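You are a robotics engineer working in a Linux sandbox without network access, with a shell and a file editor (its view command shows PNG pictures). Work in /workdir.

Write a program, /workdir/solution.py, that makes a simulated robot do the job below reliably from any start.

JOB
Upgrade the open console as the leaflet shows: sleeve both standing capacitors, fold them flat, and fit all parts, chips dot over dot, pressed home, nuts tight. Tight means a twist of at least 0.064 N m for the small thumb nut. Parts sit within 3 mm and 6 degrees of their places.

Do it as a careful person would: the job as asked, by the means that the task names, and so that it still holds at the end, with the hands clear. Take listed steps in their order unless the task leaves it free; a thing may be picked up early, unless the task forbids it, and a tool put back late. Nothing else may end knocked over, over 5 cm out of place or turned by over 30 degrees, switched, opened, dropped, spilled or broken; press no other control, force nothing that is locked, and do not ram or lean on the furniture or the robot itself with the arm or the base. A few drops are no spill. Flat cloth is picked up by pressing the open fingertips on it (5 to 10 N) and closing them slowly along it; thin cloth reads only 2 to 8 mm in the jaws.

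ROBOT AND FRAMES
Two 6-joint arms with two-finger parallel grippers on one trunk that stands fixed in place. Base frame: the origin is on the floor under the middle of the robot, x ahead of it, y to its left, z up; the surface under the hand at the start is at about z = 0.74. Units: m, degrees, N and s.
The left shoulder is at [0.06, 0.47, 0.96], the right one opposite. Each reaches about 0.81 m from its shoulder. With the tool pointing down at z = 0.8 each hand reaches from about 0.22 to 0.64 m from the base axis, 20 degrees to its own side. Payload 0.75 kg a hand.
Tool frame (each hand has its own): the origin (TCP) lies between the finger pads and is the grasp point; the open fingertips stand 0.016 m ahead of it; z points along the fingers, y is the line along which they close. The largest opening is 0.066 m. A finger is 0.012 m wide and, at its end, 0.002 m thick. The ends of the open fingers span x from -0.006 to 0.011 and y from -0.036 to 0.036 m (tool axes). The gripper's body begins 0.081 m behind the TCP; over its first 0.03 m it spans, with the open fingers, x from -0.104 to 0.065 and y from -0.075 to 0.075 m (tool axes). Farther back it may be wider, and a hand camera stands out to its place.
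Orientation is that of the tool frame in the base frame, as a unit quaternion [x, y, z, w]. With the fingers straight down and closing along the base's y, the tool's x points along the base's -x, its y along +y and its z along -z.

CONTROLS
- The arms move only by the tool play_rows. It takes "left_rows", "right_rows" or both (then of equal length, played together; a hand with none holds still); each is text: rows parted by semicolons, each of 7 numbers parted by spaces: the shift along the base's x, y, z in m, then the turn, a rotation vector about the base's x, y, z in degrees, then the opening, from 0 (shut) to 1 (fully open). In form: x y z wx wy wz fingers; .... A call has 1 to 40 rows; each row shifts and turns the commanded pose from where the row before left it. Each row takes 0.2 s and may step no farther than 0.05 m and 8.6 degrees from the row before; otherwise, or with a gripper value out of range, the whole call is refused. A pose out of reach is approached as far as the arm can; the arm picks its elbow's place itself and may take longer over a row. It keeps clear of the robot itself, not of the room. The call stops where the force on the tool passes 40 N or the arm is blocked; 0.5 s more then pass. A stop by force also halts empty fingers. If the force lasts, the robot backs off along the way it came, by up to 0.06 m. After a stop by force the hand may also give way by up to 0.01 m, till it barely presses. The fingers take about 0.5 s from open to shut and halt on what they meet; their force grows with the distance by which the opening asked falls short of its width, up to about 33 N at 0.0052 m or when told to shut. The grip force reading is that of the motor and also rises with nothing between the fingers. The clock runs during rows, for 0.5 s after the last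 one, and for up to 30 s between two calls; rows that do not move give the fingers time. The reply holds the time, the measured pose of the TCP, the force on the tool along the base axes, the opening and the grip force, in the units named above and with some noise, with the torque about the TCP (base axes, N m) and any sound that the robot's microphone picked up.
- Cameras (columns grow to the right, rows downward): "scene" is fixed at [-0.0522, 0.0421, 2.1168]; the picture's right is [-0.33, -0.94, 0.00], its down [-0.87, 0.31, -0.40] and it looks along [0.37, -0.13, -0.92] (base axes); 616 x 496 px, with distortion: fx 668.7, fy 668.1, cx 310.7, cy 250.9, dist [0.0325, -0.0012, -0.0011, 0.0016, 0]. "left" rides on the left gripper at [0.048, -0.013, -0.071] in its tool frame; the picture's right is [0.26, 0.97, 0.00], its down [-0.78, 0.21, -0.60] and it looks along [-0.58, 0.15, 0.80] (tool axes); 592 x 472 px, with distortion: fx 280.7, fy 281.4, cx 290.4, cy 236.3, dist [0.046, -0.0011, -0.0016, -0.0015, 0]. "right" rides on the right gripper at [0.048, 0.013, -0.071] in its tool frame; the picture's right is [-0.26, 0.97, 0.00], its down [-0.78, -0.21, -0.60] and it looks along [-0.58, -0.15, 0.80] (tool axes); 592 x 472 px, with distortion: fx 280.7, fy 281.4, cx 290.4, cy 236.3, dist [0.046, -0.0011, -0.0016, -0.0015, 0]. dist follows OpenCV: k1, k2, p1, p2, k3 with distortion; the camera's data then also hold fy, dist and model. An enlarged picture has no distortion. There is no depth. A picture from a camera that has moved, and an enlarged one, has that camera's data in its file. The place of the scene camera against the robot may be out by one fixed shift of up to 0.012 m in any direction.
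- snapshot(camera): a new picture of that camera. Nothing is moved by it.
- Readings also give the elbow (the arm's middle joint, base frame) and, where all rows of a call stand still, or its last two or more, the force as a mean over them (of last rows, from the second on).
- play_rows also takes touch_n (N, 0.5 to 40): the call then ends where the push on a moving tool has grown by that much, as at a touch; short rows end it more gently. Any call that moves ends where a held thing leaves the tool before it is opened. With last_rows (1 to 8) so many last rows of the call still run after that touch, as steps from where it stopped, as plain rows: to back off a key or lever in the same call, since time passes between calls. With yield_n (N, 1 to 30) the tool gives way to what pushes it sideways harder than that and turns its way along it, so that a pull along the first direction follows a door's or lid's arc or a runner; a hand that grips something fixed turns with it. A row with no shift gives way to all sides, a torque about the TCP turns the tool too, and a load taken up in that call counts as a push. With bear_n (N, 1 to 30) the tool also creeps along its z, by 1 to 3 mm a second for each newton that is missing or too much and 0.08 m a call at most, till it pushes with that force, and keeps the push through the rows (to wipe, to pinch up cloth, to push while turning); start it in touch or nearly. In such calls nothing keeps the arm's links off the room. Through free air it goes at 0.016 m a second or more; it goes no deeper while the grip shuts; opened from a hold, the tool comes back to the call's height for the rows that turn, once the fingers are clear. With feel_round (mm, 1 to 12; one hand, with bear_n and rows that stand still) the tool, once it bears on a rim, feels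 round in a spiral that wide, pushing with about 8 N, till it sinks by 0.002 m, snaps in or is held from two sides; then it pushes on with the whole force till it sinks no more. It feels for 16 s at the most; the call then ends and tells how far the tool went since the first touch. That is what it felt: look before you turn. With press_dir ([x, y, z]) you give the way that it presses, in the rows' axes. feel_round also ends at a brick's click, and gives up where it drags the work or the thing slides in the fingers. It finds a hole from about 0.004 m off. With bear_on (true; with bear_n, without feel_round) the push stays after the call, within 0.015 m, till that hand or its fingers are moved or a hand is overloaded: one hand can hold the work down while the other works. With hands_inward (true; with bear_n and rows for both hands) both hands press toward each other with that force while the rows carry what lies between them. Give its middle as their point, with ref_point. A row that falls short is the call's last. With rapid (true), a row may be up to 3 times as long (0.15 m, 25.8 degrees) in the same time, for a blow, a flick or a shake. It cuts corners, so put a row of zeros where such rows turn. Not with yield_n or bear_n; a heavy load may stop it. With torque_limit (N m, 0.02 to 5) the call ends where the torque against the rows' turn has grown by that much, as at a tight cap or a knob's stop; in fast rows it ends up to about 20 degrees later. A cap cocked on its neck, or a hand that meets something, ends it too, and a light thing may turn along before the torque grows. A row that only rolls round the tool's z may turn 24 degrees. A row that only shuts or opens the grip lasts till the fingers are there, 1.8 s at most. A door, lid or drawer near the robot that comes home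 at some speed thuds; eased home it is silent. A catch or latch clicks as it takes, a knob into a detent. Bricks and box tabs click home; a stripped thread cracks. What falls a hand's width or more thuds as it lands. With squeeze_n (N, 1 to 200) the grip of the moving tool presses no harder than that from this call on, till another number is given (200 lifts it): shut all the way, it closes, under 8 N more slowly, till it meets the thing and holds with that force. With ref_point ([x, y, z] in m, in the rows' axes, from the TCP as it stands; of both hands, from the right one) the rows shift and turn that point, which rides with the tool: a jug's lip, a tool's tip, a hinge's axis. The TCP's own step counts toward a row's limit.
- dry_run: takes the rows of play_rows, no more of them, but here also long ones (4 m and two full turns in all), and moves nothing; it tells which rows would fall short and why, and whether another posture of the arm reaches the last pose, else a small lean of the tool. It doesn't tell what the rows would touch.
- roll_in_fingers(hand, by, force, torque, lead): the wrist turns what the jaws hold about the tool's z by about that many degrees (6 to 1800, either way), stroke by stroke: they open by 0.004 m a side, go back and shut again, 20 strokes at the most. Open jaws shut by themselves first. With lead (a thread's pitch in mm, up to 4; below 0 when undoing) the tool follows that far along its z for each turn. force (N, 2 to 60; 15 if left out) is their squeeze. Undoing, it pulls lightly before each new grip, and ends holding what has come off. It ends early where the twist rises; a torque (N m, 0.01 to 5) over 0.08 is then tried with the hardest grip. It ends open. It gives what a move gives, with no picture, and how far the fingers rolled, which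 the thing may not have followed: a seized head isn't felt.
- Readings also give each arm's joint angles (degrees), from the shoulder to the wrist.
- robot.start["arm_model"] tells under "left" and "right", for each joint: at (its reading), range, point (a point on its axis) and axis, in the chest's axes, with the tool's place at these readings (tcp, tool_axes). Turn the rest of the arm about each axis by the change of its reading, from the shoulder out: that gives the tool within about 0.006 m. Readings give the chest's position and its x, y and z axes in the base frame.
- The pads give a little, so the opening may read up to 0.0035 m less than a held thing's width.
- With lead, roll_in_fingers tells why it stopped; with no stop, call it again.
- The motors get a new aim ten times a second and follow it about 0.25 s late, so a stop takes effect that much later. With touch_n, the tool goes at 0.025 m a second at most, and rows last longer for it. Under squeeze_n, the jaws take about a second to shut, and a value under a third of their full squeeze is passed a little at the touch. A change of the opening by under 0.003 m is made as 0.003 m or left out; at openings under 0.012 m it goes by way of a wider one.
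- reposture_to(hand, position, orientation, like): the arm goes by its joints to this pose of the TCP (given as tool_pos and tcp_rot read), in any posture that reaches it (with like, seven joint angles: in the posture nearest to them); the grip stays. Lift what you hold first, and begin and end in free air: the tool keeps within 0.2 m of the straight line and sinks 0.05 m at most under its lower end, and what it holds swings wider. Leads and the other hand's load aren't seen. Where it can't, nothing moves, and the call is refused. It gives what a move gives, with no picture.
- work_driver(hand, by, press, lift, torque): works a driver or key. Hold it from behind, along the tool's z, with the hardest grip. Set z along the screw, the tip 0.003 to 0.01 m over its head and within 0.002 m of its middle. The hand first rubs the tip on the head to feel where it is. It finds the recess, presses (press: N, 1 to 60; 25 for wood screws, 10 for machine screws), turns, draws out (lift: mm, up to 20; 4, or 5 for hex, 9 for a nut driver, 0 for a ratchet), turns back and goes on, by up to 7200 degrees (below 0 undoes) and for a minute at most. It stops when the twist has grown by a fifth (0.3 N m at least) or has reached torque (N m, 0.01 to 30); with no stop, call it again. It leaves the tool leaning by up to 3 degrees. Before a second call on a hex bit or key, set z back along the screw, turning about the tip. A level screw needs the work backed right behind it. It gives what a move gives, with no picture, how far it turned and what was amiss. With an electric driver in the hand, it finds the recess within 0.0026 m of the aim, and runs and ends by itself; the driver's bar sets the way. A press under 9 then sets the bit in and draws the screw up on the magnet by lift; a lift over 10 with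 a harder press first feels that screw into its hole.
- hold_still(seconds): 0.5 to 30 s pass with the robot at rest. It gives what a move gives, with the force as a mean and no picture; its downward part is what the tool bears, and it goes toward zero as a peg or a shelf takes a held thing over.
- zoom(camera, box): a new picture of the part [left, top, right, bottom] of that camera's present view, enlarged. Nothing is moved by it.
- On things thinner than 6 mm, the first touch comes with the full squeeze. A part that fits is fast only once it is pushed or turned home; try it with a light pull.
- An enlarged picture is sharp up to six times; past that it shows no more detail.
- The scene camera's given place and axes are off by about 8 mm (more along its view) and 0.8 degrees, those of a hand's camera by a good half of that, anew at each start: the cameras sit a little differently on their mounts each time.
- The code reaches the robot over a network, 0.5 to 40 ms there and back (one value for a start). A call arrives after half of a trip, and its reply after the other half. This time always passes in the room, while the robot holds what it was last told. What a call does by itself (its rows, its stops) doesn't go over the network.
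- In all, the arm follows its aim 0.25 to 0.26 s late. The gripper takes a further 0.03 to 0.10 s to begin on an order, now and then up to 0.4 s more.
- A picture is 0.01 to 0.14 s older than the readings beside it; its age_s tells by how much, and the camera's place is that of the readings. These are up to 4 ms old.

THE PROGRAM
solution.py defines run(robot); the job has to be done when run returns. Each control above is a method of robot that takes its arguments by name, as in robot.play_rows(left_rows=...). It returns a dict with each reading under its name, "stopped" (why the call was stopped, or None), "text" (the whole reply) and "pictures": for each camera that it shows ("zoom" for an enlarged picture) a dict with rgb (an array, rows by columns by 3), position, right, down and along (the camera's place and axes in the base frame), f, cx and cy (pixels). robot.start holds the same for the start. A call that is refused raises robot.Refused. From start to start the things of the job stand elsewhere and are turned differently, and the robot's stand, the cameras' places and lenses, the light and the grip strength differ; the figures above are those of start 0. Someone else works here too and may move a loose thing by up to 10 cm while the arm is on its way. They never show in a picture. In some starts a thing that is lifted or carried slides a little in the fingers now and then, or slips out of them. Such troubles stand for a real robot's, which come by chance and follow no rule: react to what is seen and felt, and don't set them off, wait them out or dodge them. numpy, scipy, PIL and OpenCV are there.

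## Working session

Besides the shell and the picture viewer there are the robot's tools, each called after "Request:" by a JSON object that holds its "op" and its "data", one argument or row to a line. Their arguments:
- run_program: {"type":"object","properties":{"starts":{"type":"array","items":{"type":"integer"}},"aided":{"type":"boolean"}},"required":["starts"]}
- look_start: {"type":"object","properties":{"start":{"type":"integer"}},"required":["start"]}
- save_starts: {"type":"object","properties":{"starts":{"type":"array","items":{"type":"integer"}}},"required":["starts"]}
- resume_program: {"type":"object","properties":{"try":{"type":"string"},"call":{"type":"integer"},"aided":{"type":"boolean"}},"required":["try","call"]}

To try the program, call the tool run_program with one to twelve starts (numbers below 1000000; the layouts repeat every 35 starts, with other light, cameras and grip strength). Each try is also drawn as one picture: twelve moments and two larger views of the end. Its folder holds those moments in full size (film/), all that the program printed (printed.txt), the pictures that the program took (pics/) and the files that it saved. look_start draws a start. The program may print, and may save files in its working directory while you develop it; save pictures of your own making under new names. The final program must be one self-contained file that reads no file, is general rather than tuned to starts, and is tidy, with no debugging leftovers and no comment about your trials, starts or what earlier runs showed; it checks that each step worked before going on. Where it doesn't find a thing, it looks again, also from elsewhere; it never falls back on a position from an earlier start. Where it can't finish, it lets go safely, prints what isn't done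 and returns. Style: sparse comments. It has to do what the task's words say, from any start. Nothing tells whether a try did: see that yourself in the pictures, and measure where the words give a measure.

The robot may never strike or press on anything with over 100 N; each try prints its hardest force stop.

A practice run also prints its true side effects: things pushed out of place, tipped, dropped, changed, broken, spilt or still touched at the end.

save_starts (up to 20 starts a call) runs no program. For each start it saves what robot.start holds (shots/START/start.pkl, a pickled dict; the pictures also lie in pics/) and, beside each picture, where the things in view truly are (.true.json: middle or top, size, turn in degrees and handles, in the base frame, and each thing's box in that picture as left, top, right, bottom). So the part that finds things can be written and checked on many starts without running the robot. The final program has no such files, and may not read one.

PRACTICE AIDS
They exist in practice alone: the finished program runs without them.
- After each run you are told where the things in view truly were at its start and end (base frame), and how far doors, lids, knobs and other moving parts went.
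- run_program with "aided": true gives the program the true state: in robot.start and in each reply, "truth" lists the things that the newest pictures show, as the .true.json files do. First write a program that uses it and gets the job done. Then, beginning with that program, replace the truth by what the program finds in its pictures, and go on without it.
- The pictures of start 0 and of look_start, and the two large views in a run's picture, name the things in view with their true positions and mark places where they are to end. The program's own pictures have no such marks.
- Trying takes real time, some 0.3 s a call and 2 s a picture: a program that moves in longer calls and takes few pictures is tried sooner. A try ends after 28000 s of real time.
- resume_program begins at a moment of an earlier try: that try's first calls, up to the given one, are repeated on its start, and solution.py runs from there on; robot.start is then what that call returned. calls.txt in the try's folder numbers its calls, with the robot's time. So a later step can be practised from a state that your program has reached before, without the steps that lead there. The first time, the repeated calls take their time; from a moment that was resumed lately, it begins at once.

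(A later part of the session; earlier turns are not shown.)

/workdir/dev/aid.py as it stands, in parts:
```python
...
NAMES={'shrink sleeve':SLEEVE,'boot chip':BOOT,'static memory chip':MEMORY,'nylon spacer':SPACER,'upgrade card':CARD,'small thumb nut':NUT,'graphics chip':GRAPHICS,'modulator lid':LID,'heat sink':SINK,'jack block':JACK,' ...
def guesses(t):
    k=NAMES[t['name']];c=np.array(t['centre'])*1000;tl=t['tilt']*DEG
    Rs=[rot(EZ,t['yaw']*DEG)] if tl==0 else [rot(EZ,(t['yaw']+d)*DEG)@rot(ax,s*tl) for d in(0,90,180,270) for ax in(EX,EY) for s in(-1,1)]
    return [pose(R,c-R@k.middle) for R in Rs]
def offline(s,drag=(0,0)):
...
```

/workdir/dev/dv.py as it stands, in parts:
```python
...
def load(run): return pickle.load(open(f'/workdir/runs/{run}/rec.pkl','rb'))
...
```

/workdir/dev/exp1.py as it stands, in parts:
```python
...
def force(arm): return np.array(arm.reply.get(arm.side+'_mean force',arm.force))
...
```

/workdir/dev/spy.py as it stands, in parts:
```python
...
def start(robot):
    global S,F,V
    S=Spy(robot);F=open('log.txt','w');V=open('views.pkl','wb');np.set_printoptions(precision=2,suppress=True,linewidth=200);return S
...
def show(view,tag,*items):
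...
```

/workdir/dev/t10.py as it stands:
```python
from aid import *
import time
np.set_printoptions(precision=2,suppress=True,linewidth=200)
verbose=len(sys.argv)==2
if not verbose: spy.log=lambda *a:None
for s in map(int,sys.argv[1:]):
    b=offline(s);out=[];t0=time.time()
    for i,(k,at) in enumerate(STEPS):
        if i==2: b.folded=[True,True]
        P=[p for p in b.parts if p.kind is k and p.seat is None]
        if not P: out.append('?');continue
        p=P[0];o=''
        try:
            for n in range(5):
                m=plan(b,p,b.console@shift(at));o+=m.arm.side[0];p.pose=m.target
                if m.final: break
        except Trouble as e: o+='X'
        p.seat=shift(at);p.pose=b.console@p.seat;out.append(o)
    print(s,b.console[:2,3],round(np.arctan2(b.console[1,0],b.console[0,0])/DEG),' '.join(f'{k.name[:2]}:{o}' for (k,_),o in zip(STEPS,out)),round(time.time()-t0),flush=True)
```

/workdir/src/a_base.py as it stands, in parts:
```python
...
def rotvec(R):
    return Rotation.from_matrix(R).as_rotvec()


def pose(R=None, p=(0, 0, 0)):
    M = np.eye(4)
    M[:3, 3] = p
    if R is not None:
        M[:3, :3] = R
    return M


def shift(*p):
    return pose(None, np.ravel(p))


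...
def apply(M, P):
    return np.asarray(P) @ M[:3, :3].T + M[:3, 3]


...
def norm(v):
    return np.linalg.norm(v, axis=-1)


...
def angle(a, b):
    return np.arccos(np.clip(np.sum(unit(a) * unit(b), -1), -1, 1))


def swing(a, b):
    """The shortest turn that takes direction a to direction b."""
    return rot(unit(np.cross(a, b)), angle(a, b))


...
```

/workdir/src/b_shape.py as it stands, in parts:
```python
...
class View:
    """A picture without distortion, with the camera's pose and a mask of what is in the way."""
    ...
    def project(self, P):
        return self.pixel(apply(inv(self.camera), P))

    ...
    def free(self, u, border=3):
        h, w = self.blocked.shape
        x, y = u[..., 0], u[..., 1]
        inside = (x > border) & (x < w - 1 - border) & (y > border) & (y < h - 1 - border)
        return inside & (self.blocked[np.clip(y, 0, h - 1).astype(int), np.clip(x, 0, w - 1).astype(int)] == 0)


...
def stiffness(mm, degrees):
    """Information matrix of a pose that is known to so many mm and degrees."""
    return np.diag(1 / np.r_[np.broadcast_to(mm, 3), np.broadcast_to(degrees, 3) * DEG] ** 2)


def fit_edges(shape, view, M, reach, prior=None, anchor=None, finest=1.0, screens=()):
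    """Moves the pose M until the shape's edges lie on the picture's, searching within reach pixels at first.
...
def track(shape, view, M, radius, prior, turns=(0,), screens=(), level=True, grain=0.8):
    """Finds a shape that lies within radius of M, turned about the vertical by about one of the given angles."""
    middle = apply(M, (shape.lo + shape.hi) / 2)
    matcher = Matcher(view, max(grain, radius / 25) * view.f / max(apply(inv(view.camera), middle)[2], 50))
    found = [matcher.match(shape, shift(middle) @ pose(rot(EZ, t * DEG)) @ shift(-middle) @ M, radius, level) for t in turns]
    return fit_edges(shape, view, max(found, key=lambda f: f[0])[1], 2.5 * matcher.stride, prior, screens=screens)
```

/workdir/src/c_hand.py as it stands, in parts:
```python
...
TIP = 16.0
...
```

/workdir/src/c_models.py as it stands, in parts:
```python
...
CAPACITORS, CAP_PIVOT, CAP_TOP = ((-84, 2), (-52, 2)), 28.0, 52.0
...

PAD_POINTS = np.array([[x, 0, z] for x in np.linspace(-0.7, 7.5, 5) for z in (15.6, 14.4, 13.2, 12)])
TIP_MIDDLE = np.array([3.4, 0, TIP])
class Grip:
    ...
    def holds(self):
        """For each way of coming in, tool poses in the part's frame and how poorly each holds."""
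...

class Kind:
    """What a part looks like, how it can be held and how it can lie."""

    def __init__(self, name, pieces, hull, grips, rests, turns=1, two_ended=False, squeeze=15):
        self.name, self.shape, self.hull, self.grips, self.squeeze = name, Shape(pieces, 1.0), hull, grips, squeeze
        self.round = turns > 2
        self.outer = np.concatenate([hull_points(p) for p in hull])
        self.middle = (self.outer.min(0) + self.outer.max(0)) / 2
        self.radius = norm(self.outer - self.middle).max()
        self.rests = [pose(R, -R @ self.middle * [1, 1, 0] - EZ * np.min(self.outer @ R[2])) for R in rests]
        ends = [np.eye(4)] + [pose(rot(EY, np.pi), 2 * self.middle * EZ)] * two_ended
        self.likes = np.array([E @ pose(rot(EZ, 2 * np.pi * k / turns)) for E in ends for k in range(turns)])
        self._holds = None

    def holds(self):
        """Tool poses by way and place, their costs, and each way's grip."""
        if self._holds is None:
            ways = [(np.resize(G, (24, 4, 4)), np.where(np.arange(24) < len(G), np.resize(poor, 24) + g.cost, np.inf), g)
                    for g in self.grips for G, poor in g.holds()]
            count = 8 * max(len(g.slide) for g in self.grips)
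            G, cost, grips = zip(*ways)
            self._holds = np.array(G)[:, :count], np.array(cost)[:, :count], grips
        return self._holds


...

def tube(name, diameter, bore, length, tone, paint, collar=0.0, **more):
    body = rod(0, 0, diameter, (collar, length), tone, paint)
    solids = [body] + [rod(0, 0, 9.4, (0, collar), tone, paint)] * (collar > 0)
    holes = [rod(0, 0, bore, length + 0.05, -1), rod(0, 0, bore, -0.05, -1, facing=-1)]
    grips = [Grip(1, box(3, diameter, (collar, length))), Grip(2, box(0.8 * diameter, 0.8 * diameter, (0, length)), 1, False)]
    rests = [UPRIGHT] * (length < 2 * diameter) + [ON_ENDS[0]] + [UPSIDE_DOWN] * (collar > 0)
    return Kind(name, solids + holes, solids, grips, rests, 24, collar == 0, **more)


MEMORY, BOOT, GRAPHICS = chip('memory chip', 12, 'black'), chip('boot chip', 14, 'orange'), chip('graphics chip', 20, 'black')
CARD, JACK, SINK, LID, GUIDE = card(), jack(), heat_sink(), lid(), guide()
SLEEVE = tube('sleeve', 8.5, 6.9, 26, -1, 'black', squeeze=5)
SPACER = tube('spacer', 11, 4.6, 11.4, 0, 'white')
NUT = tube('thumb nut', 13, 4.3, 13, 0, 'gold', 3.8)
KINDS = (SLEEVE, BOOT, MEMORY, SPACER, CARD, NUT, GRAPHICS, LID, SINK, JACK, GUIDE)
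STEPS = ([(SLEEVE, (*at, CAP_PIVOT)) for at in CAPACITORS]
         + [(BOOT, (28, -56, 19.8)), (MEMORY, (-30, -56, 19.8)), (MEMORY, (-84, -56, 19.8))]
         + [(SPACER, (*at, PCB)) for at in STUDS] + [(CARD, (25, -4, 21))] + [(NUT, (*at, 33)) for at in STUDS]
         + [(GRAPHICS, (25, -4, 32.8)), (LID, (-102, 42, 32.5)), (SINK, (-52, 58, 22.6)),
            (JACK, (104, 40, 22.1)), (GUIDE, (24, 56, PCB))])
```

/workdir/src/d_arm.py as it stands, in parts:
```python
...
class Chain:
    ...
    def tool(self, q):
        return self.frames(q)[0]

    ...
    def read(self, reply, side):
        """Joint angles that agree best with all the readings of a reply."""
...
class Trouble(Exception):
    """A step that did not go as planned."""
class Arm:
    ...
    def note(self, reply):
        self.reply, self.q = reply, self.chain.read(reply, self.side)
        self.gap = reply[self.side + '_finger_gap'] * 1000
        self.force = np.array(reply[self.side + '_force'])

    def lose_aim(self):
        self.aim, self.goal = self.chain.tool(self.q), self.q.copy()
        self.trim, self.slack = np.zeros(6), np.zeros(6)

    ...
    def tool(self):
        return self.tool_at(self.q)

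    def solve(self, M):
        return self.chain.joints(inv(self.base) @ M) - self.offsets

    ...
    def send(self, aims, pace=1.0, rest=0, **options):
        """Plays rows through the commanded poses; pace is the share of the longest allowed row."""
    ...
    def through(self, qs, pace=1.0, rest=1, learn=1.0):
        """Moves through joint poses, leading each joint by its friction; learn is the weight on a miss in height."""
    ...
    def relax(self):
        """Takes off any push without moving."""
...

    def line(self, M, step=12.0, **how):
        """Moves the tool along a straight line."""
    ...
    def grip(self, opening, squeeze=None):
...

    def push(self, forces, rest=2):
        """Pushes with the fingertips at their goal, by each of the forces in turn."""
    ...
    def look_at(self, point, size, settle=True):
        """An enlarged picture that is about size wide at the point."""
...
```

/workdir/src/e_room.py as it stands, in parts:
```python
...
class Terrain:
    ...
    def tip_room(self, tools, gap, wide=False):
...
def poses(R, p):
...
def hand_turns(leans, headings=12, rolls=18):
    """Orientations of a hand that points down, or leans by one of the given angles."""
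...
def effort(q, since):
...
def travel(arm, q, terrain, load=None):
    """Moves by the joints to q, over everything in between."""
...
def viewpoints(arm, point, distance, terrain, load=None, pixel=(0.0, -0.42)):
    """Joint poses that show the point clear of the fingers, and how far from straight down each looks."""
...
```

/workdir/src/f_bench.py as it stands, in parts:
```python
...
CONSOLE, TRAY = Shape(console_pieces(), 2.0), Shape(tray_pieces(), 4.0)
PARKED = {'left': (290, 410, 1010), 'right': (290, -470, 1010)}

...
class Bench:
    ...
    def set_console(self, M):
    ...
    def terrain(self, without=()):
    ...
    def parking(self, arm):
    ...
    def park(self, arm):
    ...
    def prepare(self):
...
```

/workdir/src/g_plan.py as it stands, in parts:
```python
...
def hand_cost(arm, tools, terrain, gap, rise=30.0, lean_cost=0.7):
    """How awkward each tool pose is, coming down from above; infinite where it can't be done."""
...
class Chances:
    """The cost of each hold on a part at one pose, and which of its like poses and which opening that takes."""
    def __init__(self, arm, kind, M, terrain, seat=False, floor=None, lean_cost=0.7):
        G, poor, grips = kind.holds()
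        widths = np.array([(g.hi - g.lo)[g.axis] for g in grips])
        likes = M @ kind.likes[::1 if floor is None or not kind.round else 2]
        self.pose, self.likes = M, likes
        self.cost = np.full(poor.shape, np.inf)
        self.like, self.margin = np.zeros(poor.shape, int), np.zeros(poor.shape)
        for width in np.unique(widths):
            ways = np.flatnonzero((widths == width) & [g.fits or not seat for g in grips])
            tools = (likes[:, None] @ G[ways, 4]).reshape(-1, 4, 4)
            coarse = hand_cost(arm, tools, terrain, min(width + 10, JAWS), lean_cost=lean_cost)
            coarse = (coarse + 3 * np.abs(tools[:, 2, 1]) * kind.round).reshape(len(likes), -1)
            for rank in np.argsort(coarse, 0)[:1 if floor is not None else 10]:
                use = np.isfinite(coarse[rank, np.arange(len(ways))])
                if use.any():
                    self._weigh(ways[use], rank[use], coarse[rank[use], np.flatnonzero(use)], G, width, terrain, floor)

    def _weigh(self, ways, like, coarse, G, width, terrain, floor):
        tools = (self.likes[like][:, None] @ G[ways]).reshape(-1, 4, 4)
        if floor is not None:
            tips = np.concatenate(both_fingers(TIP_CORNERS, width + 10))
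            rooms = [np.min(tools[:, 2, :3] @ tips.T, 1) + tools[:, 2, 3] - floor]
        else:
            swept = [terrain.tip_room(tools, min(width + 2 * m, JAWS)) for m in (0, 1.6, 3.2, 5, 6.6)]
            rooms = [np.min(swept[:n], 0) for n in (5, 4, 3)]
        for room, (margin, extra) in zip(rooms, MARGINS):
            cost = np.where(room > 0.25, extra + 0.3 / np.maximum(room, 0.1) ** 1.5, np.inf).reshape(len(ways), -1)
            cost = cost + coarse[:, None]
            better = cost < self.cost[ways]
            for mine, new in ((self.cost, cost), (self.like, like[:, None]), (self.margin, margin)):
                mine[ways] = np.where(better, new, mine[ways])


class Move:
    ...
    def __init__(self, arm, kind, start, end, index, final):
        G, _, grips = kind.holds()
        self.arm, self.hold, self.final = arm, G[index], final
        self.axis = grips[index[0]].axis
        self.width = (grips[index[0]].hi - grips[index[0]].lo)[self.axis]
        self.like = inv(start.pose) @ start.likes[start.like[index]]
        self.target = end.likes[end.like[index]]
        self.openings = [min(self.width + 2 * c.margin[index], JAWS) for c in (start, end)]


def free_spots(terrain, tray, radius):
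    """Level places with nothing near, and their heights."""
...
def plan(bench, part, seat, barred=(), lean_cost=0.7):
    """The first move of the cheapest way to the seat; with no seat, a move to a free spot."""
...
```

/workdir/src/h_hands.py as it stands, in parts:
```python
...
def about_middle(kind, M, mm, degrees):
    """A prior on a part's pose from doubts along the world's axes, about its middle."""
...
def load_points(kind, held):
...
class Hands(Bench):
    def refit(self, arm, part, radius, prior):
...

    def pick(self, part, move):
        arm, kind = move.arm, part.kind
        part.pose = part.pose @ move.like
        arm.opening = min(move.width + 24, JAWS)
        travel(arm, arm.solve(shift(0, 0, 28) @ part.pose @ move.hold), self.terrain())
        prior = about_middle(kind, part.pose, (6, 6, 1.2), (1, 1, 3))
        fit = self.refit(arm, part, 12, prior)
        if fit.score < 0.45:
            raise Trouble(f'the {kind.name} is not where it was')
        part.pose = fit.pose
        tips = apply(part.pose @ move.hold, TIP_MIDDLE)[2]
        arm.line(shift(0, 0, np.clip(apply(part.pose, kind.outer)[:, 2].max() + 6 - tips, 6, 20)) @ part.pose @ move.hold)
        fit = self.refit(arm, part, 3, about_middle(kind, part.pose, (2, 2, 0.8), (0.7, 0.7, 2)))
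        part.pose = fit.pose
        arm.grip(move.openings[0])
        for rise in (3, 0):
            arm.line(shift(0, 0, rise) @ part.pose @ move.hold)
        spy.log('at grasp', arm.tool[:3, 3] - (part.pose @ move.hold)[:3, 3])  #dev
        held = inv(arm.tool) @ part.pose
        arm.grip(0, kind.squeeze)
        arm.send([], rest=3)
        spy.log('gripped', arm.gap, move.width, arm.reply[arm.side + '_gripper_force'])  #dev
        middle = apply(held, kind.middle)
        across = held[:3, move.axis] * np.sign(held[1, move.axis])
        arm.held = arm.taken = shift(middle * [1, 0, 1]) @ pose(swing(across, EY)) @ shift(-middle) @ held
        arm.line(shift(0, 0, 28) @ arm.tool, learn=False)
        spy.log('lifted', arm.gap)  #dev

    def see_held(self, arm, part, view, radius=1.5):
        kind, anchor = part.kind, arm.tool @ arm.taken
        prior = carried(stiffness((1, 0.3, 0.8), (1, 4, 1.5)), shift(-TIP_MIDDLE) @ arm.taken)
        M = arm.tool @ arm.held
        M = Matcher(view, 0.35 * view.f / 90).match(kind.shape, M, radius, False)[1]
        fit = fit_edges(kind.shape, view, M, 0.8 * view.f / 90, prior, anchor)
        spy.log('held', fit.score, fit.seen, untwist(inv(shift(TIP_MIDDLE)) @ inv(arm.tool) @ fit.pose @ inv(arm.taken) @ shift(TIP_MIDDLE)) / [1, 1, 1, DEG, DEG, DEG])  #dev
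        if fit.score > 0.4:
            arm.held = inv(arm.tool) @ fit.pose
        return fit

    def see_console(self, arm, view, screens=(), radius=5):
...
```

```bash
cd /workdir/dev; cat > t12.py <<'E'
from aid import *
np.set_printoptions(precision=2,suppress=True,linewidth=220)
b=offline(int(sys.argv[1]));k=SLEEVE
G,poor,grips=k.holds()
for p in [p for p in b.parts if p.kind is k][:1]:
    land=b.terrain([p]);print(p.middle,p.pose[:3,2])
    S=[Chances(a,k,p.pose,land).cost.min(1) for a in b.arms];E=[Chances(a,k,b.console@shift(STEPS[0][1]),land,True).cost.min(1) for a in b.arms]
    for w in range(96):
        z=G[w,0,:3,2];x=G[w,0,:3,0]
        if z[2]<0 and z[0]>0: print(w,'z',z,'x',x,'S',np.array([s[w] for s in S]),'E',np.array([e[w] for e in E]),poor[w].min().round(2))
E
OMP_NUM_THREADS=1 python3 t12.py 6 | sed -E "s/ +/ /g"
```

```text
[299. 106. 744.] [0.97 0.26 0. ]
13 z [ 0.99 0. -0.13] x [-0.13 0. -0.99] S [inf inf] E [inf inf] 0.26
14 z [ 0.97 0. -0.26] x [-0.26 0. -0.97] S [inf inf] E [inf inf] 0.26
15 z [ 0.92 0. -0.38] x [-0.38 0. -0.92] S [inf inf] E [inf inf] 0.27
16 z [ 0.87 0. -0.5 ] x [-0.5 0. -0.87] S [inf inf] E [1.69 1.61] 0.3
17 z [ 0.79 0. -0.61] x [-0.61 0. -0.79] S [inf inf] E [1.14 1.15] 0.32
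18 z [ 0.71 0. -0.71] x [-0.71 0. -0.71] S [inf inf] E [0.83 0.82] 0.33
19 z [ 0.61 0. -0.79] x [-0.79 0. -0.61] S [inf inf] E [0.57 0.61] 0.36
20 z [ 0.5 0. -0.87] x [-0.87 0. -0.5 ] S [inf inf] E [0.38 0.42] 0.37
21 z [ 0.38 0. -0.92] x [-0.92 0. -0.38] S [inf inf] E [0.25 0.28] 0.41
22 z [ 0.26 0. -0.97] x [-0.97 0. -0.26] S [inf inf] E [0.26 0.73] 0.42
23 z [ 0.13 0. -0.99] x [-0.99 0. -0.13] S [inf inf] E [inf inf] 0.37
24 z [ 0. 0. -1.] x [-1. 0. -0.] S [inf inf] E [inf inf] 0.63
61 z [ 0.99 0. -0.13] x [ 0.13 -0. 0.99] S [inf inf] E [inf inf] 0.26
62 z [ 0.97 0. -0.26] x [ 0.26 -0. 0.97] S [inf inf] E [inf inf] 0.26
63 z [ 0.92 0. -0.38] x [ 0.38 -0. 0.92] S [inf inf] E [inf inf] 0.27
64 z [ 0.87 0. -0.5 ] x [ 0.5 -0. 0.87] S [inf inf] E [inf inf] 0.3
65 z [ 0.79 0. -0.61] x [ 0.61 -0. 0.79] S [inf inf] E [1.19 1.17] 0.32
66 z [ 0.71 0. -0.71] x [ 0.71 -0. 0.71] S [inf inf] E [0.86 0.85] 0.33
67 z [ 0.61 0. -0.79] x [ 0.79 -0. 0.61] S [inf inf] E [0.6 0.61] 0.36
68 z [ 0.5 0. -0.87] x [ 0.87 -0. 0.5 ] S [inf inf] E [0.39 0.42] 0.37
69 z [ 0.38 0. -0.92] x [ 0.92 -0. 0.38] S [inf inf] E [0.25 0.38] 0.41
70 z [ 0.26 0. -0.97] x [ 0.97 -0. 0.26] S [inf inf] E [0.28 0.78] 0.42
71 z [ 0.13 0. -0.99] x [ 0.99 -0. 0.13] S [inf inf] E [0.87 inf] 0.37
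72 z [ 0. 0. -1.] x [ 1. -0. 0.] S [inf inf] E [inf inf] 0.63
```

```bash
cd /workdir/dev; OMP_NUM_THREADS=1 python3 - <<'E'
from aid import *
np.set_printoptions(precision=2,suppress=True,linewidth=220)
for s in (0,6):
    b=offline(s)
    for p in b.parts:
        if p.kind is SLEEVE: print(p.t)
d=pickle.load(open('../tmp/survey.pkl','rb'));print(type(d),len(d),d[0].keys(),d[0]['pic'].keys() if isinstance(d[0]['pic'],dict) else d[0]['pic'])
out={}
for v in d:
    V=View(v['pic'],v['cam'])
    for t in v['things']:
        if t['name'] in NAMES and t['tilt'] and V.free(V.project(np.array(t['centre'])*1000),20):
            k=NAMES[t['name']];sc=[fit_edges(k.shape,V,M,5,stiffness(1.5,1)).score for M in guesses(t)]
            out.setdefault((t['name'][:8],t['tilt'],v['s'],t['yaw']),[]).append(sc)
for k,v in sorted(out.items()):
    m=np.mean(v,0);print(k,len(v),np.argsort(-m)[:4],np.sort(m)[::-1][[0,2,4,6]])
E
```

```text
{'name': 'shrink sleeve', 'centre': [0.279, -0.048, 0.744], 'size': [0.008, 0.008, 0.026], 'yaw': -118.0, 'tilt': 90, 'foot_top_z': [0.74, 0.748]}
{'name': 'shrink sleeve', 'centre': [0.33, 0.32, 0.744], 'size': [0.008, 0.008, 0.026], 'yaw': -17.0, 'tilt': 90, 'foot_top_z': [0.74, 0.748]}
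{'name': 'shrink sleeve', 'centre': [0.299, 0.106, 0.744], 'size': [0.008, 0.008, 0.026], 'yaw': -75.0, 'tilt': 90, 'foot_top_z': [0.74, 0.748]}
{'name': 'shrink sleeve', 'centre': [0.54, 0.138, 0.749], 'size': [0.008, 0.008, 0.026], 'yaw': 5.0, 'tilt': 90, 'foot_top_z': [0.745, 0.753]}
<class 'list'> 135 dict_keys(['s', 'h', 'pic', 'cam', 'mount', 'thing', 'things']) dict_keys(['position', 'right', 'down', 'along', 'f', 'cx', 'cy', 'age_s', 'rgb'])
('boot chi', 4, 6, -163.0) 2 [0 1 3 2] [0.73 0.69 0.62 0.59]
('boot chi', 11, 16, -64.0) 2 [ 3  1  2 10] [0.79 0.71 0.67 0.62]
('boot chi', 14, 0, -4.0) 3 [ 2 11  1  0] [0.65 0.5  0.42 0.34]
('boot chi', 17, 19, 65.0) 2 [ 2  0  1 11] [0.77 0.67 0.59 0.5 ]
('boot chi', 180, 4, -159.0) 2 [3 2 0 8] [0.79 0.79 0.79 0.79]
('boot chi', 180, 12, 16.0) 2 [9 2 8 3] [0.78 0.78 0.78 0.78]
('graphics', 16, 4, 147.0) 1 [ 3 10  0  9] [0.46 0.36 0.32 0.29]
('graphics', 18, 10, 26.0) 2 [ 3 10  8  1] [0.74 0.54 0.5  0.49]
('graphics', 28, 12, -11.0) 3 [0 9 1 8] [0.69 0.54 0.46 0.41]
('graphics', 180, 6, -85.0) 1 [11  1 10  0] [0.63 0.63 0.63 0.63]
('jack blo', 2, 10, 84.0) 1 [0 2 3 1] [0.7  0.69 0.22 0.19]
('jack blo', 2, 12, -179.0) 3 [1 2 3 0] [0.7  0.69 0.2  0.19]
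('jack blo', 90, 9, 85.0) 4 [ 2 11  3  5] [0.38 0.29 0.27 0.26]
('shrink s', 90, 0, -118.0) 1 [ 3 10 12  5] [0.89 0.89 0.89 0.89]
('shrink s', 90, 0, -17.0) 2 [ 3 10 12  5] [0.56 0.56 0.56 0.56]
('shrink s', 90, 4, -94.0) 1 [12  3 10  5] [0.84 0.84 0.84 0.84]
('shrink s', 90, 4, 17.0) 3 [ 7 14  0  9] [0.26 0.26 0.26 0.26]
('shrink s', 90, 6, -75.0) 1 [ 5 10 12  3] [0.42 0.42 0.42 0.42]
('shrink s', 90, 6, 5.0) 4 [10 12  3  5] [0.28 0.28 0.27 0.27]
('shrink s', 90, 10, -43.0) 2 [ 2  4 13 11] [0.86 0.86 0.86 0.86]
('shrink s', 90, 10, -10.0) 4 [ 6 15  8  1] [0.53 0.53 0.52 0.52]
('shrink s', 90, 12, -1.0) 2 [ 3  5 10 12] [0.34 0.34 0.34 0.34]
('shrink s', 90, 12, 4.0) 3 [14  0  9  7] [0.8  0.8  0.77 0.77]
('shrink s', 90, 14, 0.0) 4 [12  5  3 10] [0.15 0.15 0.14 0.14]
('shrink s', 90, 14, 140.0) 2 [ 2  4 13 11] [0.82 0.82 0.82 0.82]
('shrink s', 90, 16, -27.0) 1 [ 3  5 10 12] [0.75 0.75 0.75 0.75]
('shrink s', 90, 16, 14.0) 1 [ 2 11 13  4] [0.94 0.94 0.94 0.94]
('shrink s', 90, 19, 4.0) 2 [12 10  5  3] [0.34 0.34 0.34 0.34]
('shrink s', 90, 19, 6.0) 3 [ 1  6  8 15] [0.17 0.17 0.17 0.17]
('small th', 59, 4, 177.0) 2 [ 7  9 14  0] [0.39 0.39 0.37 0.37]
('static m', 17, 19, 1.0) 3 [0 9 1 2] [0.84 0.59 0.55 0.48]
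('static m', 20, 19, -43.0) 3 [ 3  1  0 10] [0.77 0.66 0.59 0.56]
('static m', 22, 9, -12.0) 1 [ 3 10  0  1] [0.84 0.6  0.5  0.37]
('static m', 23, 12, -103.0) 2 [ 1  8  2 11] [0.76 0.61 0.4  0.39]
('static m', 24, 16, -179.0) 1 [ 2 11  0  1] [0.86 0.67 0.65 0.56]
('static m', 180, 4, 63.0) 2 [10  0 11  1] [0.76 0.76 0.76 0.76]
('upgrade ', 9, 16, 15.0) 3 [ 2 11  1  0] [0.73 0.58 0.52 0.49]
('upgrade ', 12, 19, 4.0) 2 [ 3 10  1  8] [0.62 0.36 0.34 0.24]
```

```bash
cd /workdir/dev; cat > t12.py <<'E'
from aid import *
np.set_printoptions(precision=2,suppress=True,linewidth=220)
b=offline(5);k=MEMORY
G,poor,grips=k.holds()
p=[p for p in b.parts if p.kind is k and p.t['tilt']==180][0]
land=b.terrain([p]);spots=free_spots(land,b.tray,k.radius);print(p.middle,np.array(spots))
S=np.min([Chances(a,k,p.pose,land).cost+poor for a in b.arms],(0,2))
C=[np.min([Chances(a,k,pose(rot(EZ,t*30*DEG),s)@r,land,floor=s[2]).cost+poor for a in b.arms for t in range(12) for s in spots],(0,2)) for r in k.rests]
for w in range(96,144):
    if np.isfinite([S[w]]+[c[w] for c in C]).any(): print(w,G[w,0,:3,2],'S',S[w].round(2),np.array([c[w] for c in C]))
E
OMP_NUM_THREADS=1 python3 t12.py | sed -E "s/ +/ /g"
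```

```text
[387. 332. 744.] [[ 350. 0. 745.]
 [ 350. 94. 745.]
 [ 350. -160. 745.]
 [ 388. 202. 745.]
 [ 384. -224. 745.]]
96 [0. 0. 1.] S 0.89 [ inf inf inf 0.86]
97 [ 0. -0.13 0.99] S 1.32 [ inf inf inf 1.29]
98 [ 0. -0.26 0.97] S 1.77 [ inf inf inf 1.72]
99 [ 0. -0.38 0.92] S 4.27 [ inf inf inf 4.21]
101 [ 0. -0.61 0.79] S inf [ inf 2.14 inf inf]
102 [ 0. -0.71 0.71] S inf [ inf 1.41 inf inf]
103 [ 0. -0.79 0.61] S inf [ inf 1.12 inf inf]
104 [ 0. -0.87 0.5 ] S inf [inf 0.9 inf inf]
105 [ 0. -0.92 0.38] S inf [ inf 0.76 inf inf]
106 [ 0. -0.97 0.26] S inf [ inf 0.63 inf inf]
107 [ 0. -0.99 0.13] S inf [inf 0.6 inf inf]
108 [ 0. -1. 0.] S inf [ inf 0.67 inf inf]
109 [ 0. -0.99 -0.13] S inf [inf 0.6 inf inf]
110 [ 0. -0.97 -0.26] S inf [ inf 0.64 inf inf]
111 [ 0. -0.92 -0.38] S inf [ inf 0.76 inf inf]
112 [ 0. -0.87 -0.5 ] S inf [ inf 0.92 inf inf]
113 [ 0. -0.79 -0.61] S inf [2.45 1.13 inf inf]
114 [ 0. -0.71 -0.71] S inf [1.52 1.46 inf inf]
115 [ 0. -0.61 -0.79] S inf [1.18 inf inf inf]
116 [ 0. -0.5 -0.87] S inf [0.9 inf inf inf]
117 [ 0. -0.38 -0.92] S inf [0.7 inf inf inf]
118 [ 0. -0.26 -0.97] S inf [0.56 inf inf inf]
119 [ 0. -0.13 -0.99] S inf [0.48 inf inf inf]
120 [ 0. -0. -1.] S inf [0.45 inf inf inf]
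121 [ 0. 0.13 -0.99] S inf [0.48 inf inf inf]
122 [ 0. 0.26 -0.97] S inf [0.56 inf inf inf]
123 [ 0. 0.38 -0.92] S inf [0.71 inf inf inf]
124 [ 0. 0.5 -0.87] S inf [0.91 inf inf inf]
125 [ 0. 0.61 -0.79] S inf [1.18 inf 2.24 inf]
126 [ 0. 0.71 -0.71] S inf [1.6 inf 1.41 inf]
127 [ 0. 0.79 -0.61] S inf [ inf inf 1.12 inf]
128 [ 0. 0.87 -0.5 ] S inf [ inf inf 0.92 inf]
129 [ 0. 0.92 -0.38] S inf [ inf inf 0.76 inf]
130 [ 0. 0.97 -0.26] S inf [ inf inf 0.63 inf]
131 [ 0. 0.99 -0.13] S inf [inf inf 0.6 inf]
132 [ 0. 1. -0.] S inf [ inf inf 0.67 inf]
133 [0. 0.99 0.13] S inf [inf inf 0.6 inf]
134 [0. 0.97 0.26] S inf [ inf inf 0.63 inf]
135 [0. 0.92 0.38] S inf [ inf inf 0.77 inf]
136 [0. 0.87 0.5 ] S inf [ inf inf 0.92 inf]
137 [0. 0.79 0.61] S inf [ inf inf 1.14 inf]
138 [0. 0.71 0.71] S inf [ inf inf 1.46 inf]
141 [0. 0.38 0.92] S 4.31 [inf inf inf 4.2]
142 [0. 0.26 0.97] S 1.85 [ inf inf inf 1.72]
143 [0. 0.13 0.99] S 1.34 [ inf inf inf 1.28]
```

```bash
cd /workdir; python3 - <<'E'
s=open('src/c_models.py').read()
a=s.index("PAD_POINTS =");b=s.index("class Kind:")
s=s[:a]+'''PAD_POINTS = np.array([[x, 0, z] for x in np.arange(-0.8, 8, 1.4) for z in np.arange(15.5, 9, -1.0)])
TIP_MIDDLE = np.array([3.4, 0, TIP])
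DEPTHS = np.array([-2.4, -1.6, -0.8, 0, 0.8, 1.6, 2.4, 3.2, 4.2, 5.5, 7.5, 10])


class Grip:
    """Two opposite sides by which a part can be held: the axis across them and the box that they bound."""

    def __init__(self, axis, sides, cost=0.0, fits=True, slide=(0,), tip=TIP_MIDDLE):
        self.axis, self.lo, self.hi, self.cost, self.fits = axis, sides.lo, sides.hi, cost, fits
        self.slide, self.tip, self.width = slide, np.array(tip), (sides.hi - sides.lo)[axis]

    def holds(self):
        """For each way of coming in, tool poses in the part's frame and how poorly each holds."""
        across, middle, size = np.eye(3)[self.axis], (self.lo + self.hi) / 2, self.hi - self.lo
        others = [i for i in range(3) if i != self.axis]
        longer = np.eye(3)[max(others, key=lambda i: size[i])]
        for flip in (1, -1):
            for a in np.arange(48) * 7.5 * DEG:
                ahead = rot(across, a) @ np.eye(3)[others[1]]
                R = np.c_[np.cross(flip * across, ahead), flip * across, ahead]
                to_edge = np.min(size / 2 / (np.abs(ahead) + 1e-9))
                tips = np.array([middle + s * longer + (d - to_edge) * ahead for s in self.slide for d in DEPTHS])
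                pads = (PAD_POINTS - self.tip) @ R.T + tips[:, None] - middle
                area = 1.4 * np.clip(np.min((size / 2 - np.abs(pads))[..., others], -1) + 0.5, 0, 1).sum(1)
                poor = np.where(area > 4, 5 / (area + 1e-3), np.inf) + 0.02 * np.abs(np.repeat(self.slide, len(DEPTHS)))
                yield [pose(R, t - R @ self.tip) for t in tips], poor - 0.005 * np.tile(DEPTHS, len(self.slide))


'''+s[b:]
s=s.replace('''            ways = [(np.resize(G, (24, 4, 4)), np.where(np.arange(24) < len(G), np.resize(poor, 24) + g.cost, np.inf), g)
                    for g in self.grips for G, poor in g.holds()]
            count = 8 * max(len(g.slide) for g in self.grips)
            G, cost, grips = zip(*ways)
            self._holds = np.array(G)[:, :count], np.array(cost)[:, :count], grips
''','''            count = len(DEPTHS) * max(len(g.slide) for g in self.grips)
            G, cost, grips = zip(*[(np.resize(G, (count, 4, 4)), np.resize(poor, count) + g.cost, g)
                                   for g in self.grips for G, poor in g.holds()])
            self._holds = np.array(G), np.array(cost), grips
''')
s=s.replace("def tube(name, diameter, bore, length, tone, paint, collar=0.0, **more):","def tube(name, diameter, bore, length, tone, paint, collar=0.0, slide=(0,), tip=TIP_MIDDLE, **more):")
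s=s.replace("grips = [Grip(1, box(3, diameter, (collar, length))), Grip(2,","grips = [Grip(1, box(4, diameter, (collar, length)), slide=slide, tip=tip),\n             Grip(2,")
s=s.replace("-1, 'black', squeeze=5)","-1, 'black', slide=(0, -6, 6), squeeze=5)")
s=s.replace("0, 'gold', 3.8)","0, 'gold', 3.8, tip=(0, 0, TIP))")
open('src/c_models.py','w').write(s)
s=open('src/g_plan.py').read()
s=s.replace("widths = np.array([(g.hi - g.lo)[g.axis] for g in grips])","widths = np.array([g.width for g in grips])")
s=s.replace("cost = np.where(room > 0.25, extra + 0.3 / np.maximum(room, 0.1) ** 1.5, np.inf)","cost = np.where(room > -0.2, extra + 0.3 / (np.maximum(room, 0) + 0.7), np.inf)")
s=s.replace("""        self.axis = grips[index[0]].axis
        self.width = (grips[index[0]].hi - grips[index[0]].lo)[self.axis]
""","""        self.axis, self.width = grips[index[0]].axis, grips[index[0]].width
""")
open('src/g_plan.py','w').write(s)

s=open('src/h_hands.py').read()
a=s.index("    def pick(self");b=s.index("    def see_held(self")
s=s[:a]+'''    def clear_for(self, arm):
        for other in self.arms:
            if other is not arm and effort(other.q, self.parking(other)) > 12 * DEG:
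                self.park(other)

    def descend(self, arm, M, rises, tolerance=0.7):
        """Comes down to M by way of the given heights, trimming the aim at each."""
        for rise in rises:
            for again in range(3):
                goal = shift(0, 0, rise - 0.2 * again) @ M
                arm.line(goal, learn=float(rise > 2))
                miss = apply(arm.tool, TIP_MIDDLE) - apply(goal, TIP_MIDDLE)
                spy.log('descend', rise, miss)  #dev
                if norm(miss[:2]) < tolerance + 0.12 * max(rise, 0) or rise < 2:
                    break
        return miss

    def pick(self, part, move):
        arm, kind = move.arm, part.kind
        self.clear_for(arm)
        part.pose = part.pose @ move.like
        arm.opening = min(move.width + 24, JAWS)
        travel(arm, arm.solve(shift(0, 0, 28) @ part.pose @ move.hold), self.terrain())
        fit = self.refit(arm, part, 12, about_middle(kind, part.pose, (6, 6, 1.2), (1, 1, 3)))
        if fit.score < 0.3:
            raise Trouble(f'the {kind.name} is not where it was')
        part.pose = fit.pose
        tips = apply(part.pose @ move.hold, TIP_MIDDLE)[2]
        rise = np.clip(apply(part.pose, kind.outer)[:, 2].max() + 7 - tips, 9, 22)
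        arm.line(shift(0, 0, rise) @ part.pose @ move.hold)
        part.pose = self.refit(arm, part, 3, about_middle(kind, part.pose, (2, 2, 0.8), (0.7, 0.7, 2))).pose
        arm.opening = move.openings[0]
        grasp = part.pose @ move.hold
        room = self.terrain([part]).tip_room(grasp[None], arm.opening)[0]
        depth = -max(room, 0) - 1.5 if room < 1.3 else 0
        miss = self.descend(arm, grasp, (rise - 3, 3, depth), 0.25 * (arm.opening - move.width))
        if miss[2] > 1.2 - depth:
            arm.line(shift(0, 0, depth - min(miss[2], 3)) @ grasp, learn=None)
        spy.log('at grasp', room, apply(arm.tool, TIP_MIDDLE) - apply(grasp, TIP_MIDDLE))  #dev
        held = inv(arm.tool) @ part.pose
        arm.grip(0, kind.squeeze)
        arm.send([], rest=3)
        spy.log('gripped', arm.gap, move.width, arm.reply[arm.side + '_gripper_force'])  #dev
        middle = apply(held, kind.middle)
        across = held[:3, move.axis] * np.sign(held[1, move.axis])
        arm.held = arm.taken = shift(middle * [1, 0, 1]) @ pose(swing(across, EY)) @ shift(-middle) @ held
        arm.line(shift(0, 0, 28) @ arm.tool, learn=None)
        spy.log('lifted', arm.gap)  #dev
        if abs(arm.gap - move.width) > 3:
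            raise Trouble(f'the {kind.name} was not caught')

    def hover(self, arm, part, M):
        """Carries the part to a pose in the air and sees how it sits in the fingers."""
        kind = part.kind
        travel(arm, arm.solve(M @ inv(arm.held)), self.terrain([part]), load_points(kind, arm.held))
        view = arm.look_at(apply(arm.tool @ arm.held, kind.middle), 2 * kind.radius + 10)
        fit = self.see_held(arm, part, view, 3)
        spy.show(view, 'held', (kind.shape, fit.pose))  #dev

    def let_go(self, arm, part, move):
        arm.relax()
        part.pose = arm.tool @ arm.held
        arm.grip(move.openings[1])
        arm.send([], rest=2)
        tips = apply(arm.tool, TIP_MIDDLE)[2]
        arm.line(shift(0, 0, np.clip(apply(part.pose, part.kind.outer)[:, 2].max() + 12 - tips, 16, 28)) @ arm.tool, learn=None)
        arm.grip(move.width + 24)

    def set_down(self, part, move):
        arm, kind = move.arm, part.kind
        self.hover(arm, part, shift(0, 0, 24) @ move.target)
        self.descend(arm, move.target @ inv(arm.held), (10, 3, -1.5), 2)
        self.let_go(arm, part, move)
        part.pose = shift(0, 0, apply(move.target, kind.middle)[2] - part.middle[2]) @ part.pose
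        fit = self.refit(arm, part, 8, about_middle(kind, part.pose, (4, 4, 1), (4, 4, 6)))
        part.pose = fit.pose

    def feel_in(self, arm, tool_at, entry):
        """Lowers what is held into its seat, tool_at(height) giving the tool's pose; returns the height left."""
        def height():
            return (apply(arm.tool, TIP_MIDDLE) - apply(tool_at(0), TIP_MIDDLE))[2]

        self.descend(arm, tool_at(entry), (2.5,), 0.2)
        aim, tries = entry + 2.5, 0
        while aim > -4:
            lag = height() - aim
            if lag > 4 + 2 * tries and height() > 2:
                if tries == 3:
                    break
                tries += 1
                turns = np.linspace(0, 4 * np.pi, 17)[1:]
                offsets = np.c_[np.cos(turns), np.sin(turns), 0 * turns] * (np.sin(turns / 4) * (1.5 + tries))[:, None]
                arm.through(arm.solve(np.array([shift(d) @ tool_at(aim) for d in offsets])), learn=None)
                spy.log('wiggle', tries, aim, height())  #dev
                continue
            aim -= 2 if aim > entry - 4 or lag > 2.5 else 4
            arm.line(tool_at(aim), learn=0.0 if lag < 2 else None)
            spy.log('feel', aim, apply(arm.tool, TIP_MIDDLE) - apply(tool_at(0), TIP_MIDDLE), arm.force[2])  #dev
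        return height()

    def offer(self, part, move, entry):
        """Lines the held part up over its seat and lowers it in."""
        arm, kind = move.arm, part.kind
        seat = inv(self.console) @ move.target

        def tool_at(height):
            return self.console @ shift(0, 0, height) @ seat @ inv(arm.held)

        self.hover(arm, part, self.console @ shift(0, 0, entry + 16) @ seat)
        for height in (entry + 9, entry + 5):
            view = arm.look_at(apply(self.console @ seat, kind.middle), 130)
            fit = self.see_held(arm, part, view)
            board = self.see_console(arm, view, [(kind.shape, fit.pose)])
            spy.show(view, 'both', (self.board(), board.pose), (kind.shape, fit.pose))  #dev
            if board.score > 0.5:
                self.set_console(shift(board.pose[:3, 3] - self.console[:3, 3]) @ self.console)
                at = apply(board.pose @ seat, kind.middle)
                self.set_console(board.pose)
                self.console = shift(at - apply(self.console @ seat, kind.middle)) @ self.console
            arm.line(tool_at(height))
        return self.feel_in(arm, tool_at, entry), seat

    def upright_at(self, point, across=None, leans=(0, 8, 16, 24, 32, 40), gap=0.0, without=()):
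        """The arm and the pose that best bring the fingertips to a point, closing along a given line if there is one."""
        R = hand_turns(leans, rolls=24)
        tools, land, best = poses(R, point - R @ TIP_MIDDLE), self.terrain(without), (np.inf, None, None)
        for arm in self.arms:
            cost = hand_cost(arm, tools, land, gap, lean_cost=1.5) + 0.1 * effort(np.nan_to_num(arm.solve(tools)), arm.goal)
            if across is not None:
                cost += 4 * (1 - np.abs(R[:, :, 1] @ across))
            if cost.min() < best[0]:
                best = cost.min(), arm, tools[np.argmin(cost)]
        if best[1] is None:
            raise Trouble('out of reach')
        return best[1:]

    def fold(self, k):
        """Pushes a capacitor over along its arc with the shut fingers."""
        def tip(a, clear):
            return apply(self.console @ pose(rot(EX, a * DEG), (*CAPACITORS[k], CAP_PIVOT)), [0, 4.3 + clear, 18])

        arm, M = self.upright_at(tip(45, 1), self.console[:3, 1])
        self.clear_for(arm)

        def tool_at(point):
            return pose(M[:3, :3], point - M[:3, :3] @ TIP_MIDDLE)

        arm.opening = 30
        travel(arm, arm.solve(tool_at(tip(0, 13) + 30 * EZ)), self.terrain())
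        view = arm.look_at(tip(45, 0), 130)
        board = self.see_console(arm, view)
        spy.show(view, 'fold', (self.board(), board.pose))  #dev
        if board.score > 0.5:
            self.set_console(board.pose)
        arm.opening = 0
        self.descend(arm, tool_at(tip(0, 13)), (14, 0), 1.5)
        arm.through(arm.solve(np.array([tool_at(tip(a, 2 - a / 45)) for a in range(0, 91, 6)])), learn=None)
        spy.log('folded', apply(arm.tool, TIP_MIDDLE) - tip(90, 0), arm.force)  #dev
        arm.line(tool_at(tip(90, -5)), learn=None)
        spy.log('folded', apply(arm.tool, TIP_MIDDLE) - tip(90, 0), arm.force)  #dev
        arm.line(tool_at(tip(90, 30)), learn=None)
        self.folded[k] = True
        return arm

'''+s[b:]
s=s.replace("                self.set_console(shift(board.pose[:3, 3] - self.console[:3, 3]) @ self.console)\n","")
open('src/h_hands.py','w').write(s)
E
cat > dev/exp2.py <<'E'
from aid import *
from h_hands import *
import os,traceback
np.set_printoptions(precision=2,suppress=True,linewidth=200)
ENTRY={SLEEVE:32,BOOT:5,MEMORY:5,GRAPHICS:5,SPACER:19,CARD:9,NUT:6,LID:10,SINK:17,JACK:6,GUIDE:15}
def setup(robot):
    n=int(os.getcwd().split('start')[-1]);o=offline(n%35)
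    b=Hands(robot);b.prepare();spy.log('true console',o.console[:3,3])
    b.parts,b.tray,b.surveyed=o.parts,o.tray,True
    return b,n//35
def text(r): return [l for l in r['text'].split('\n') if not l.startswith(('left','right','chest','t:'))]
def orient(b,p):
    best=None
    for arm in b.arms:
        q,rays=viewpoints(arm,p.middle,170,b.terrain())
        if len(q):
            c=angle(rays,-EZ)+.1*effort(q,arm.goal)
            if best is None or c.min()<best[0]: best=c.min(),arm,q[np.argmin(c)]
    arm=best[1];b.clear_for(arm);arm.opening=JAWS;travel(arm,best[2],b.terrain());v=arm.look_at(p.middle,90)
    fs=[track(p.kind.shape,v,shift(p.middle)@pose(rot(EZ,t*DEG))@shift(-p.middle)@p.pose,14,about_middle(p.kind,p.pose,(6,6,1),(2,2,8)),grain=.5) for t in range(0,180,10)]
    f=max(fs,key=lambda f:f.score);p.pose=f.pose;spy.log('orient',f.score,p.middle);spy.show(v,'orient',(p.kind.shape,f.pose))
def result(b,arm,part,seat):
    kind=part.kind;part.seat=seat;v=arm.look_at(apply(b.console@seat,kind.middle),100);part.seat=None
    g=b.see_console(arm,v,[(kind.shape,b.console@seat)])
    f=track(kind.shape,v,g.pose@seat,4,stiffness(3,3),grain=.4);spy.show(v,'left',(b.board(),g.pose),(kind.shape,f.pose))
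    E=inv(g.pose)@f.pose;spy.log('RESULT',kind.name,f.score,E[:3,3]-seat[:3,3],rotvec(E[:3,:3]@seat[:3,:3].T)/DEG)
    part.seat=seat;part.pose=b.console@seat
def fit_part(b,part,at,e):
    kind=part.kind
    if kind is SLEEVE: orient(b,part)
    for n in range(5):
        m=plan(b,part,b.console@shift(at),lean_cost=2 if kind is NUT else .7)
        b.pick(part,m)
        if m.final: break
        b.set_down(part,m)
    arm=m.arm
    left,seat=b.offer(part,m,ENTRY[kind]);spy.log('left',kind.name,left)
    z0=lambda: apply(inv(b.console)@arm.tool@arm.held,kind.middle)-apply(seat,kind.middle)
    if kind is NUT:
        def pull():
            T=arm.tool;arm.line(shift(0,0,4)@T,learn=None);spy.log('pull',z0(),arm.force[2]);arm.line(shift(0,0,-2)@T,learn=None)
        def snap(tag): spy.show(arm.look_at(apply(b.console@seat,kind.middle),60),tag)
        T=arm.tool;arm.relax();arm.line(shift(0,0,-2.5)@T,learn=None);spy.log('bear',z0(),arm.q/DEG);snap('nut0')
        if e==3:
            for k in range(4):
                r=b.robot.roll_in_fingers(hand=arm.side,by=1800,force=15,torque=0.09,lead=0.7);arm.note(r);arm.lose_aim();arm.opening=arm.gap
                spy.log('roll',z0(),r['stopped'],text(r));snap('roll')
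                if r['stopped']: break
        else:
            q=arm.solve(T)
            for k in range(11):
                arm.opening=0
                try:
                    for a in (np.linspace(q[5],150*DEG,3)[1:] if k==0 else np.array([-140,0,150])*DEG):
                        top=q.copy();top[5]=a;top=arm.solve(shift(0,0,-1.5)@arm.tool_at(top));arm.through(np.linspace(arm.goal,top,2),rest=3,learn=None,pace=2.5)
                        spy.log('turn',k,a/DEG,z0(),'tz',arm.reply[arm.side+'_ft_torque'][2],'e5',(arm.goal-arm.q)[5]/DEG,arm.gap,text(arm.reply))
                except Trouble as t: spy.log('stop',t);break
                if k==0: pull()
                q=arm.q.copy();arm.relax();arm.grip(21);q[5]=-150*DEG;arm.through([q],learn=None,pace=2.5);spy.log('back',z0(),'tz',arm.reply[arm.side+'_ft_torque'][2])
                if k%3==0: snap('open')
                arm.grip(0,15);arm.send([],rest=2)
                if arm.gap<8: break
    elif kind is not SLEEVE:
        arm.grip(0,200)
        for F in (6,12,19,26,31):
            try:
                arm.relax();T=arm.tool;arm.push([[0,0,-F/2],[0,0,-F]],rest=3);spy.log('press',F,z0(),arm.force,text(arm.reply))
                T=arm.tool;arm.relax();o=[]
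                for u in (2.5,5):
                    arm.line(shift(0,0,u)@T,learn=None,rest=3);o.append((z0()[2],arm.force[2]))
                spy.log('pull',np.array(o).ravel())
                arm.line(shift(0,0,-2)@T,learn=None)
            except Trouble as t: spy.log('stop',t,z0());break
    b.let_go(arm,part,m)
    if kind is SLEEVE: arm.line(shift(0,0,8)@arm.tool)
    result(b,arm,part,seat)
def run(robot):
    robot=spy.start(robot)
    try:
        b,e=setup(robot)
        for i in {2:(2,3,10),3:(5,6,7,8,9),6:(5,7,8),4:(0,1),5:(11,12,14,13)}[e]:
            k,at=STEPS[i]
            if i==10: at=(25,-4,19.8)
            P=sorted([p for p in b.parts if p.kind is k and p.seat is None and (p.t['tilt'] in(0,180) or k is SLEEVE)],key=lambda p:-p.t['tilt'])
            try:
                if P: fit_part(b,P[0],at,e)
            except Trouble as t:
                spy.log('TROUBLE',t)
                for a in b.arms: a.grip(min(a.gap+10,66))
        if e==4:
            for k in(0,1):
                arm=b.fold(k);arm.grip(50);spy.show(arm.look_at(apply(b.console,[*CAPACITORS[k],30]),110),'folded')
        for a in b.arms: b.park(a)
    except Exception: spy.log(traceback.format_exc())
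E
cat solution.py; sed -i 's/exp1/exp2/' solution.py
cd dev; (OMP_NUM_THREADS=1 python3 t10.py 5 2 & OMP_NUM_THREADS=1 python3 t10.py 6 0; wait) | sed -E "s/ +/ /g"
```

```text
import sys; sys.path[:0]=['/workdir/dev','/workdir/src']
from exp1 import run
5 [475. -50.] -90 sl:r sl:l bo:lr me:l me:lll sp:r sp:r up:r th:r th:r gr:r mo:l he:l ja:rr ca:r 30
6 [ 475. -100.] -90 sl:ll sl:l bo:l me:l me:l sp:r sp:r up:r th:r th:r gr:rr mo:l he:lr ja:r ca:r 33
2 [525. -50.] -90 sl:l sl:l bo:lr me:l me:ll sp:r sp:r up:r th:r th:r gr:r mo:l he:X ja:r ca:rr 27
0 [434. -70.] 89 sl:rr sl:l bo:lr me:lr me:lr sp:r sp:r up:r th:r th:r gr:r mo:lr he:lr ja:rr ca:r 32
```

```bash
cd /workdir; sed -i "s/PARKED = {'left': (290, 410, 1010), 'right': (290, -470, 1010)}/PARKED = {'left': (270, 375, 1010), 'right': (280, -450, 1010)}/" src/f_bench.py
```

```text
(no output)
```

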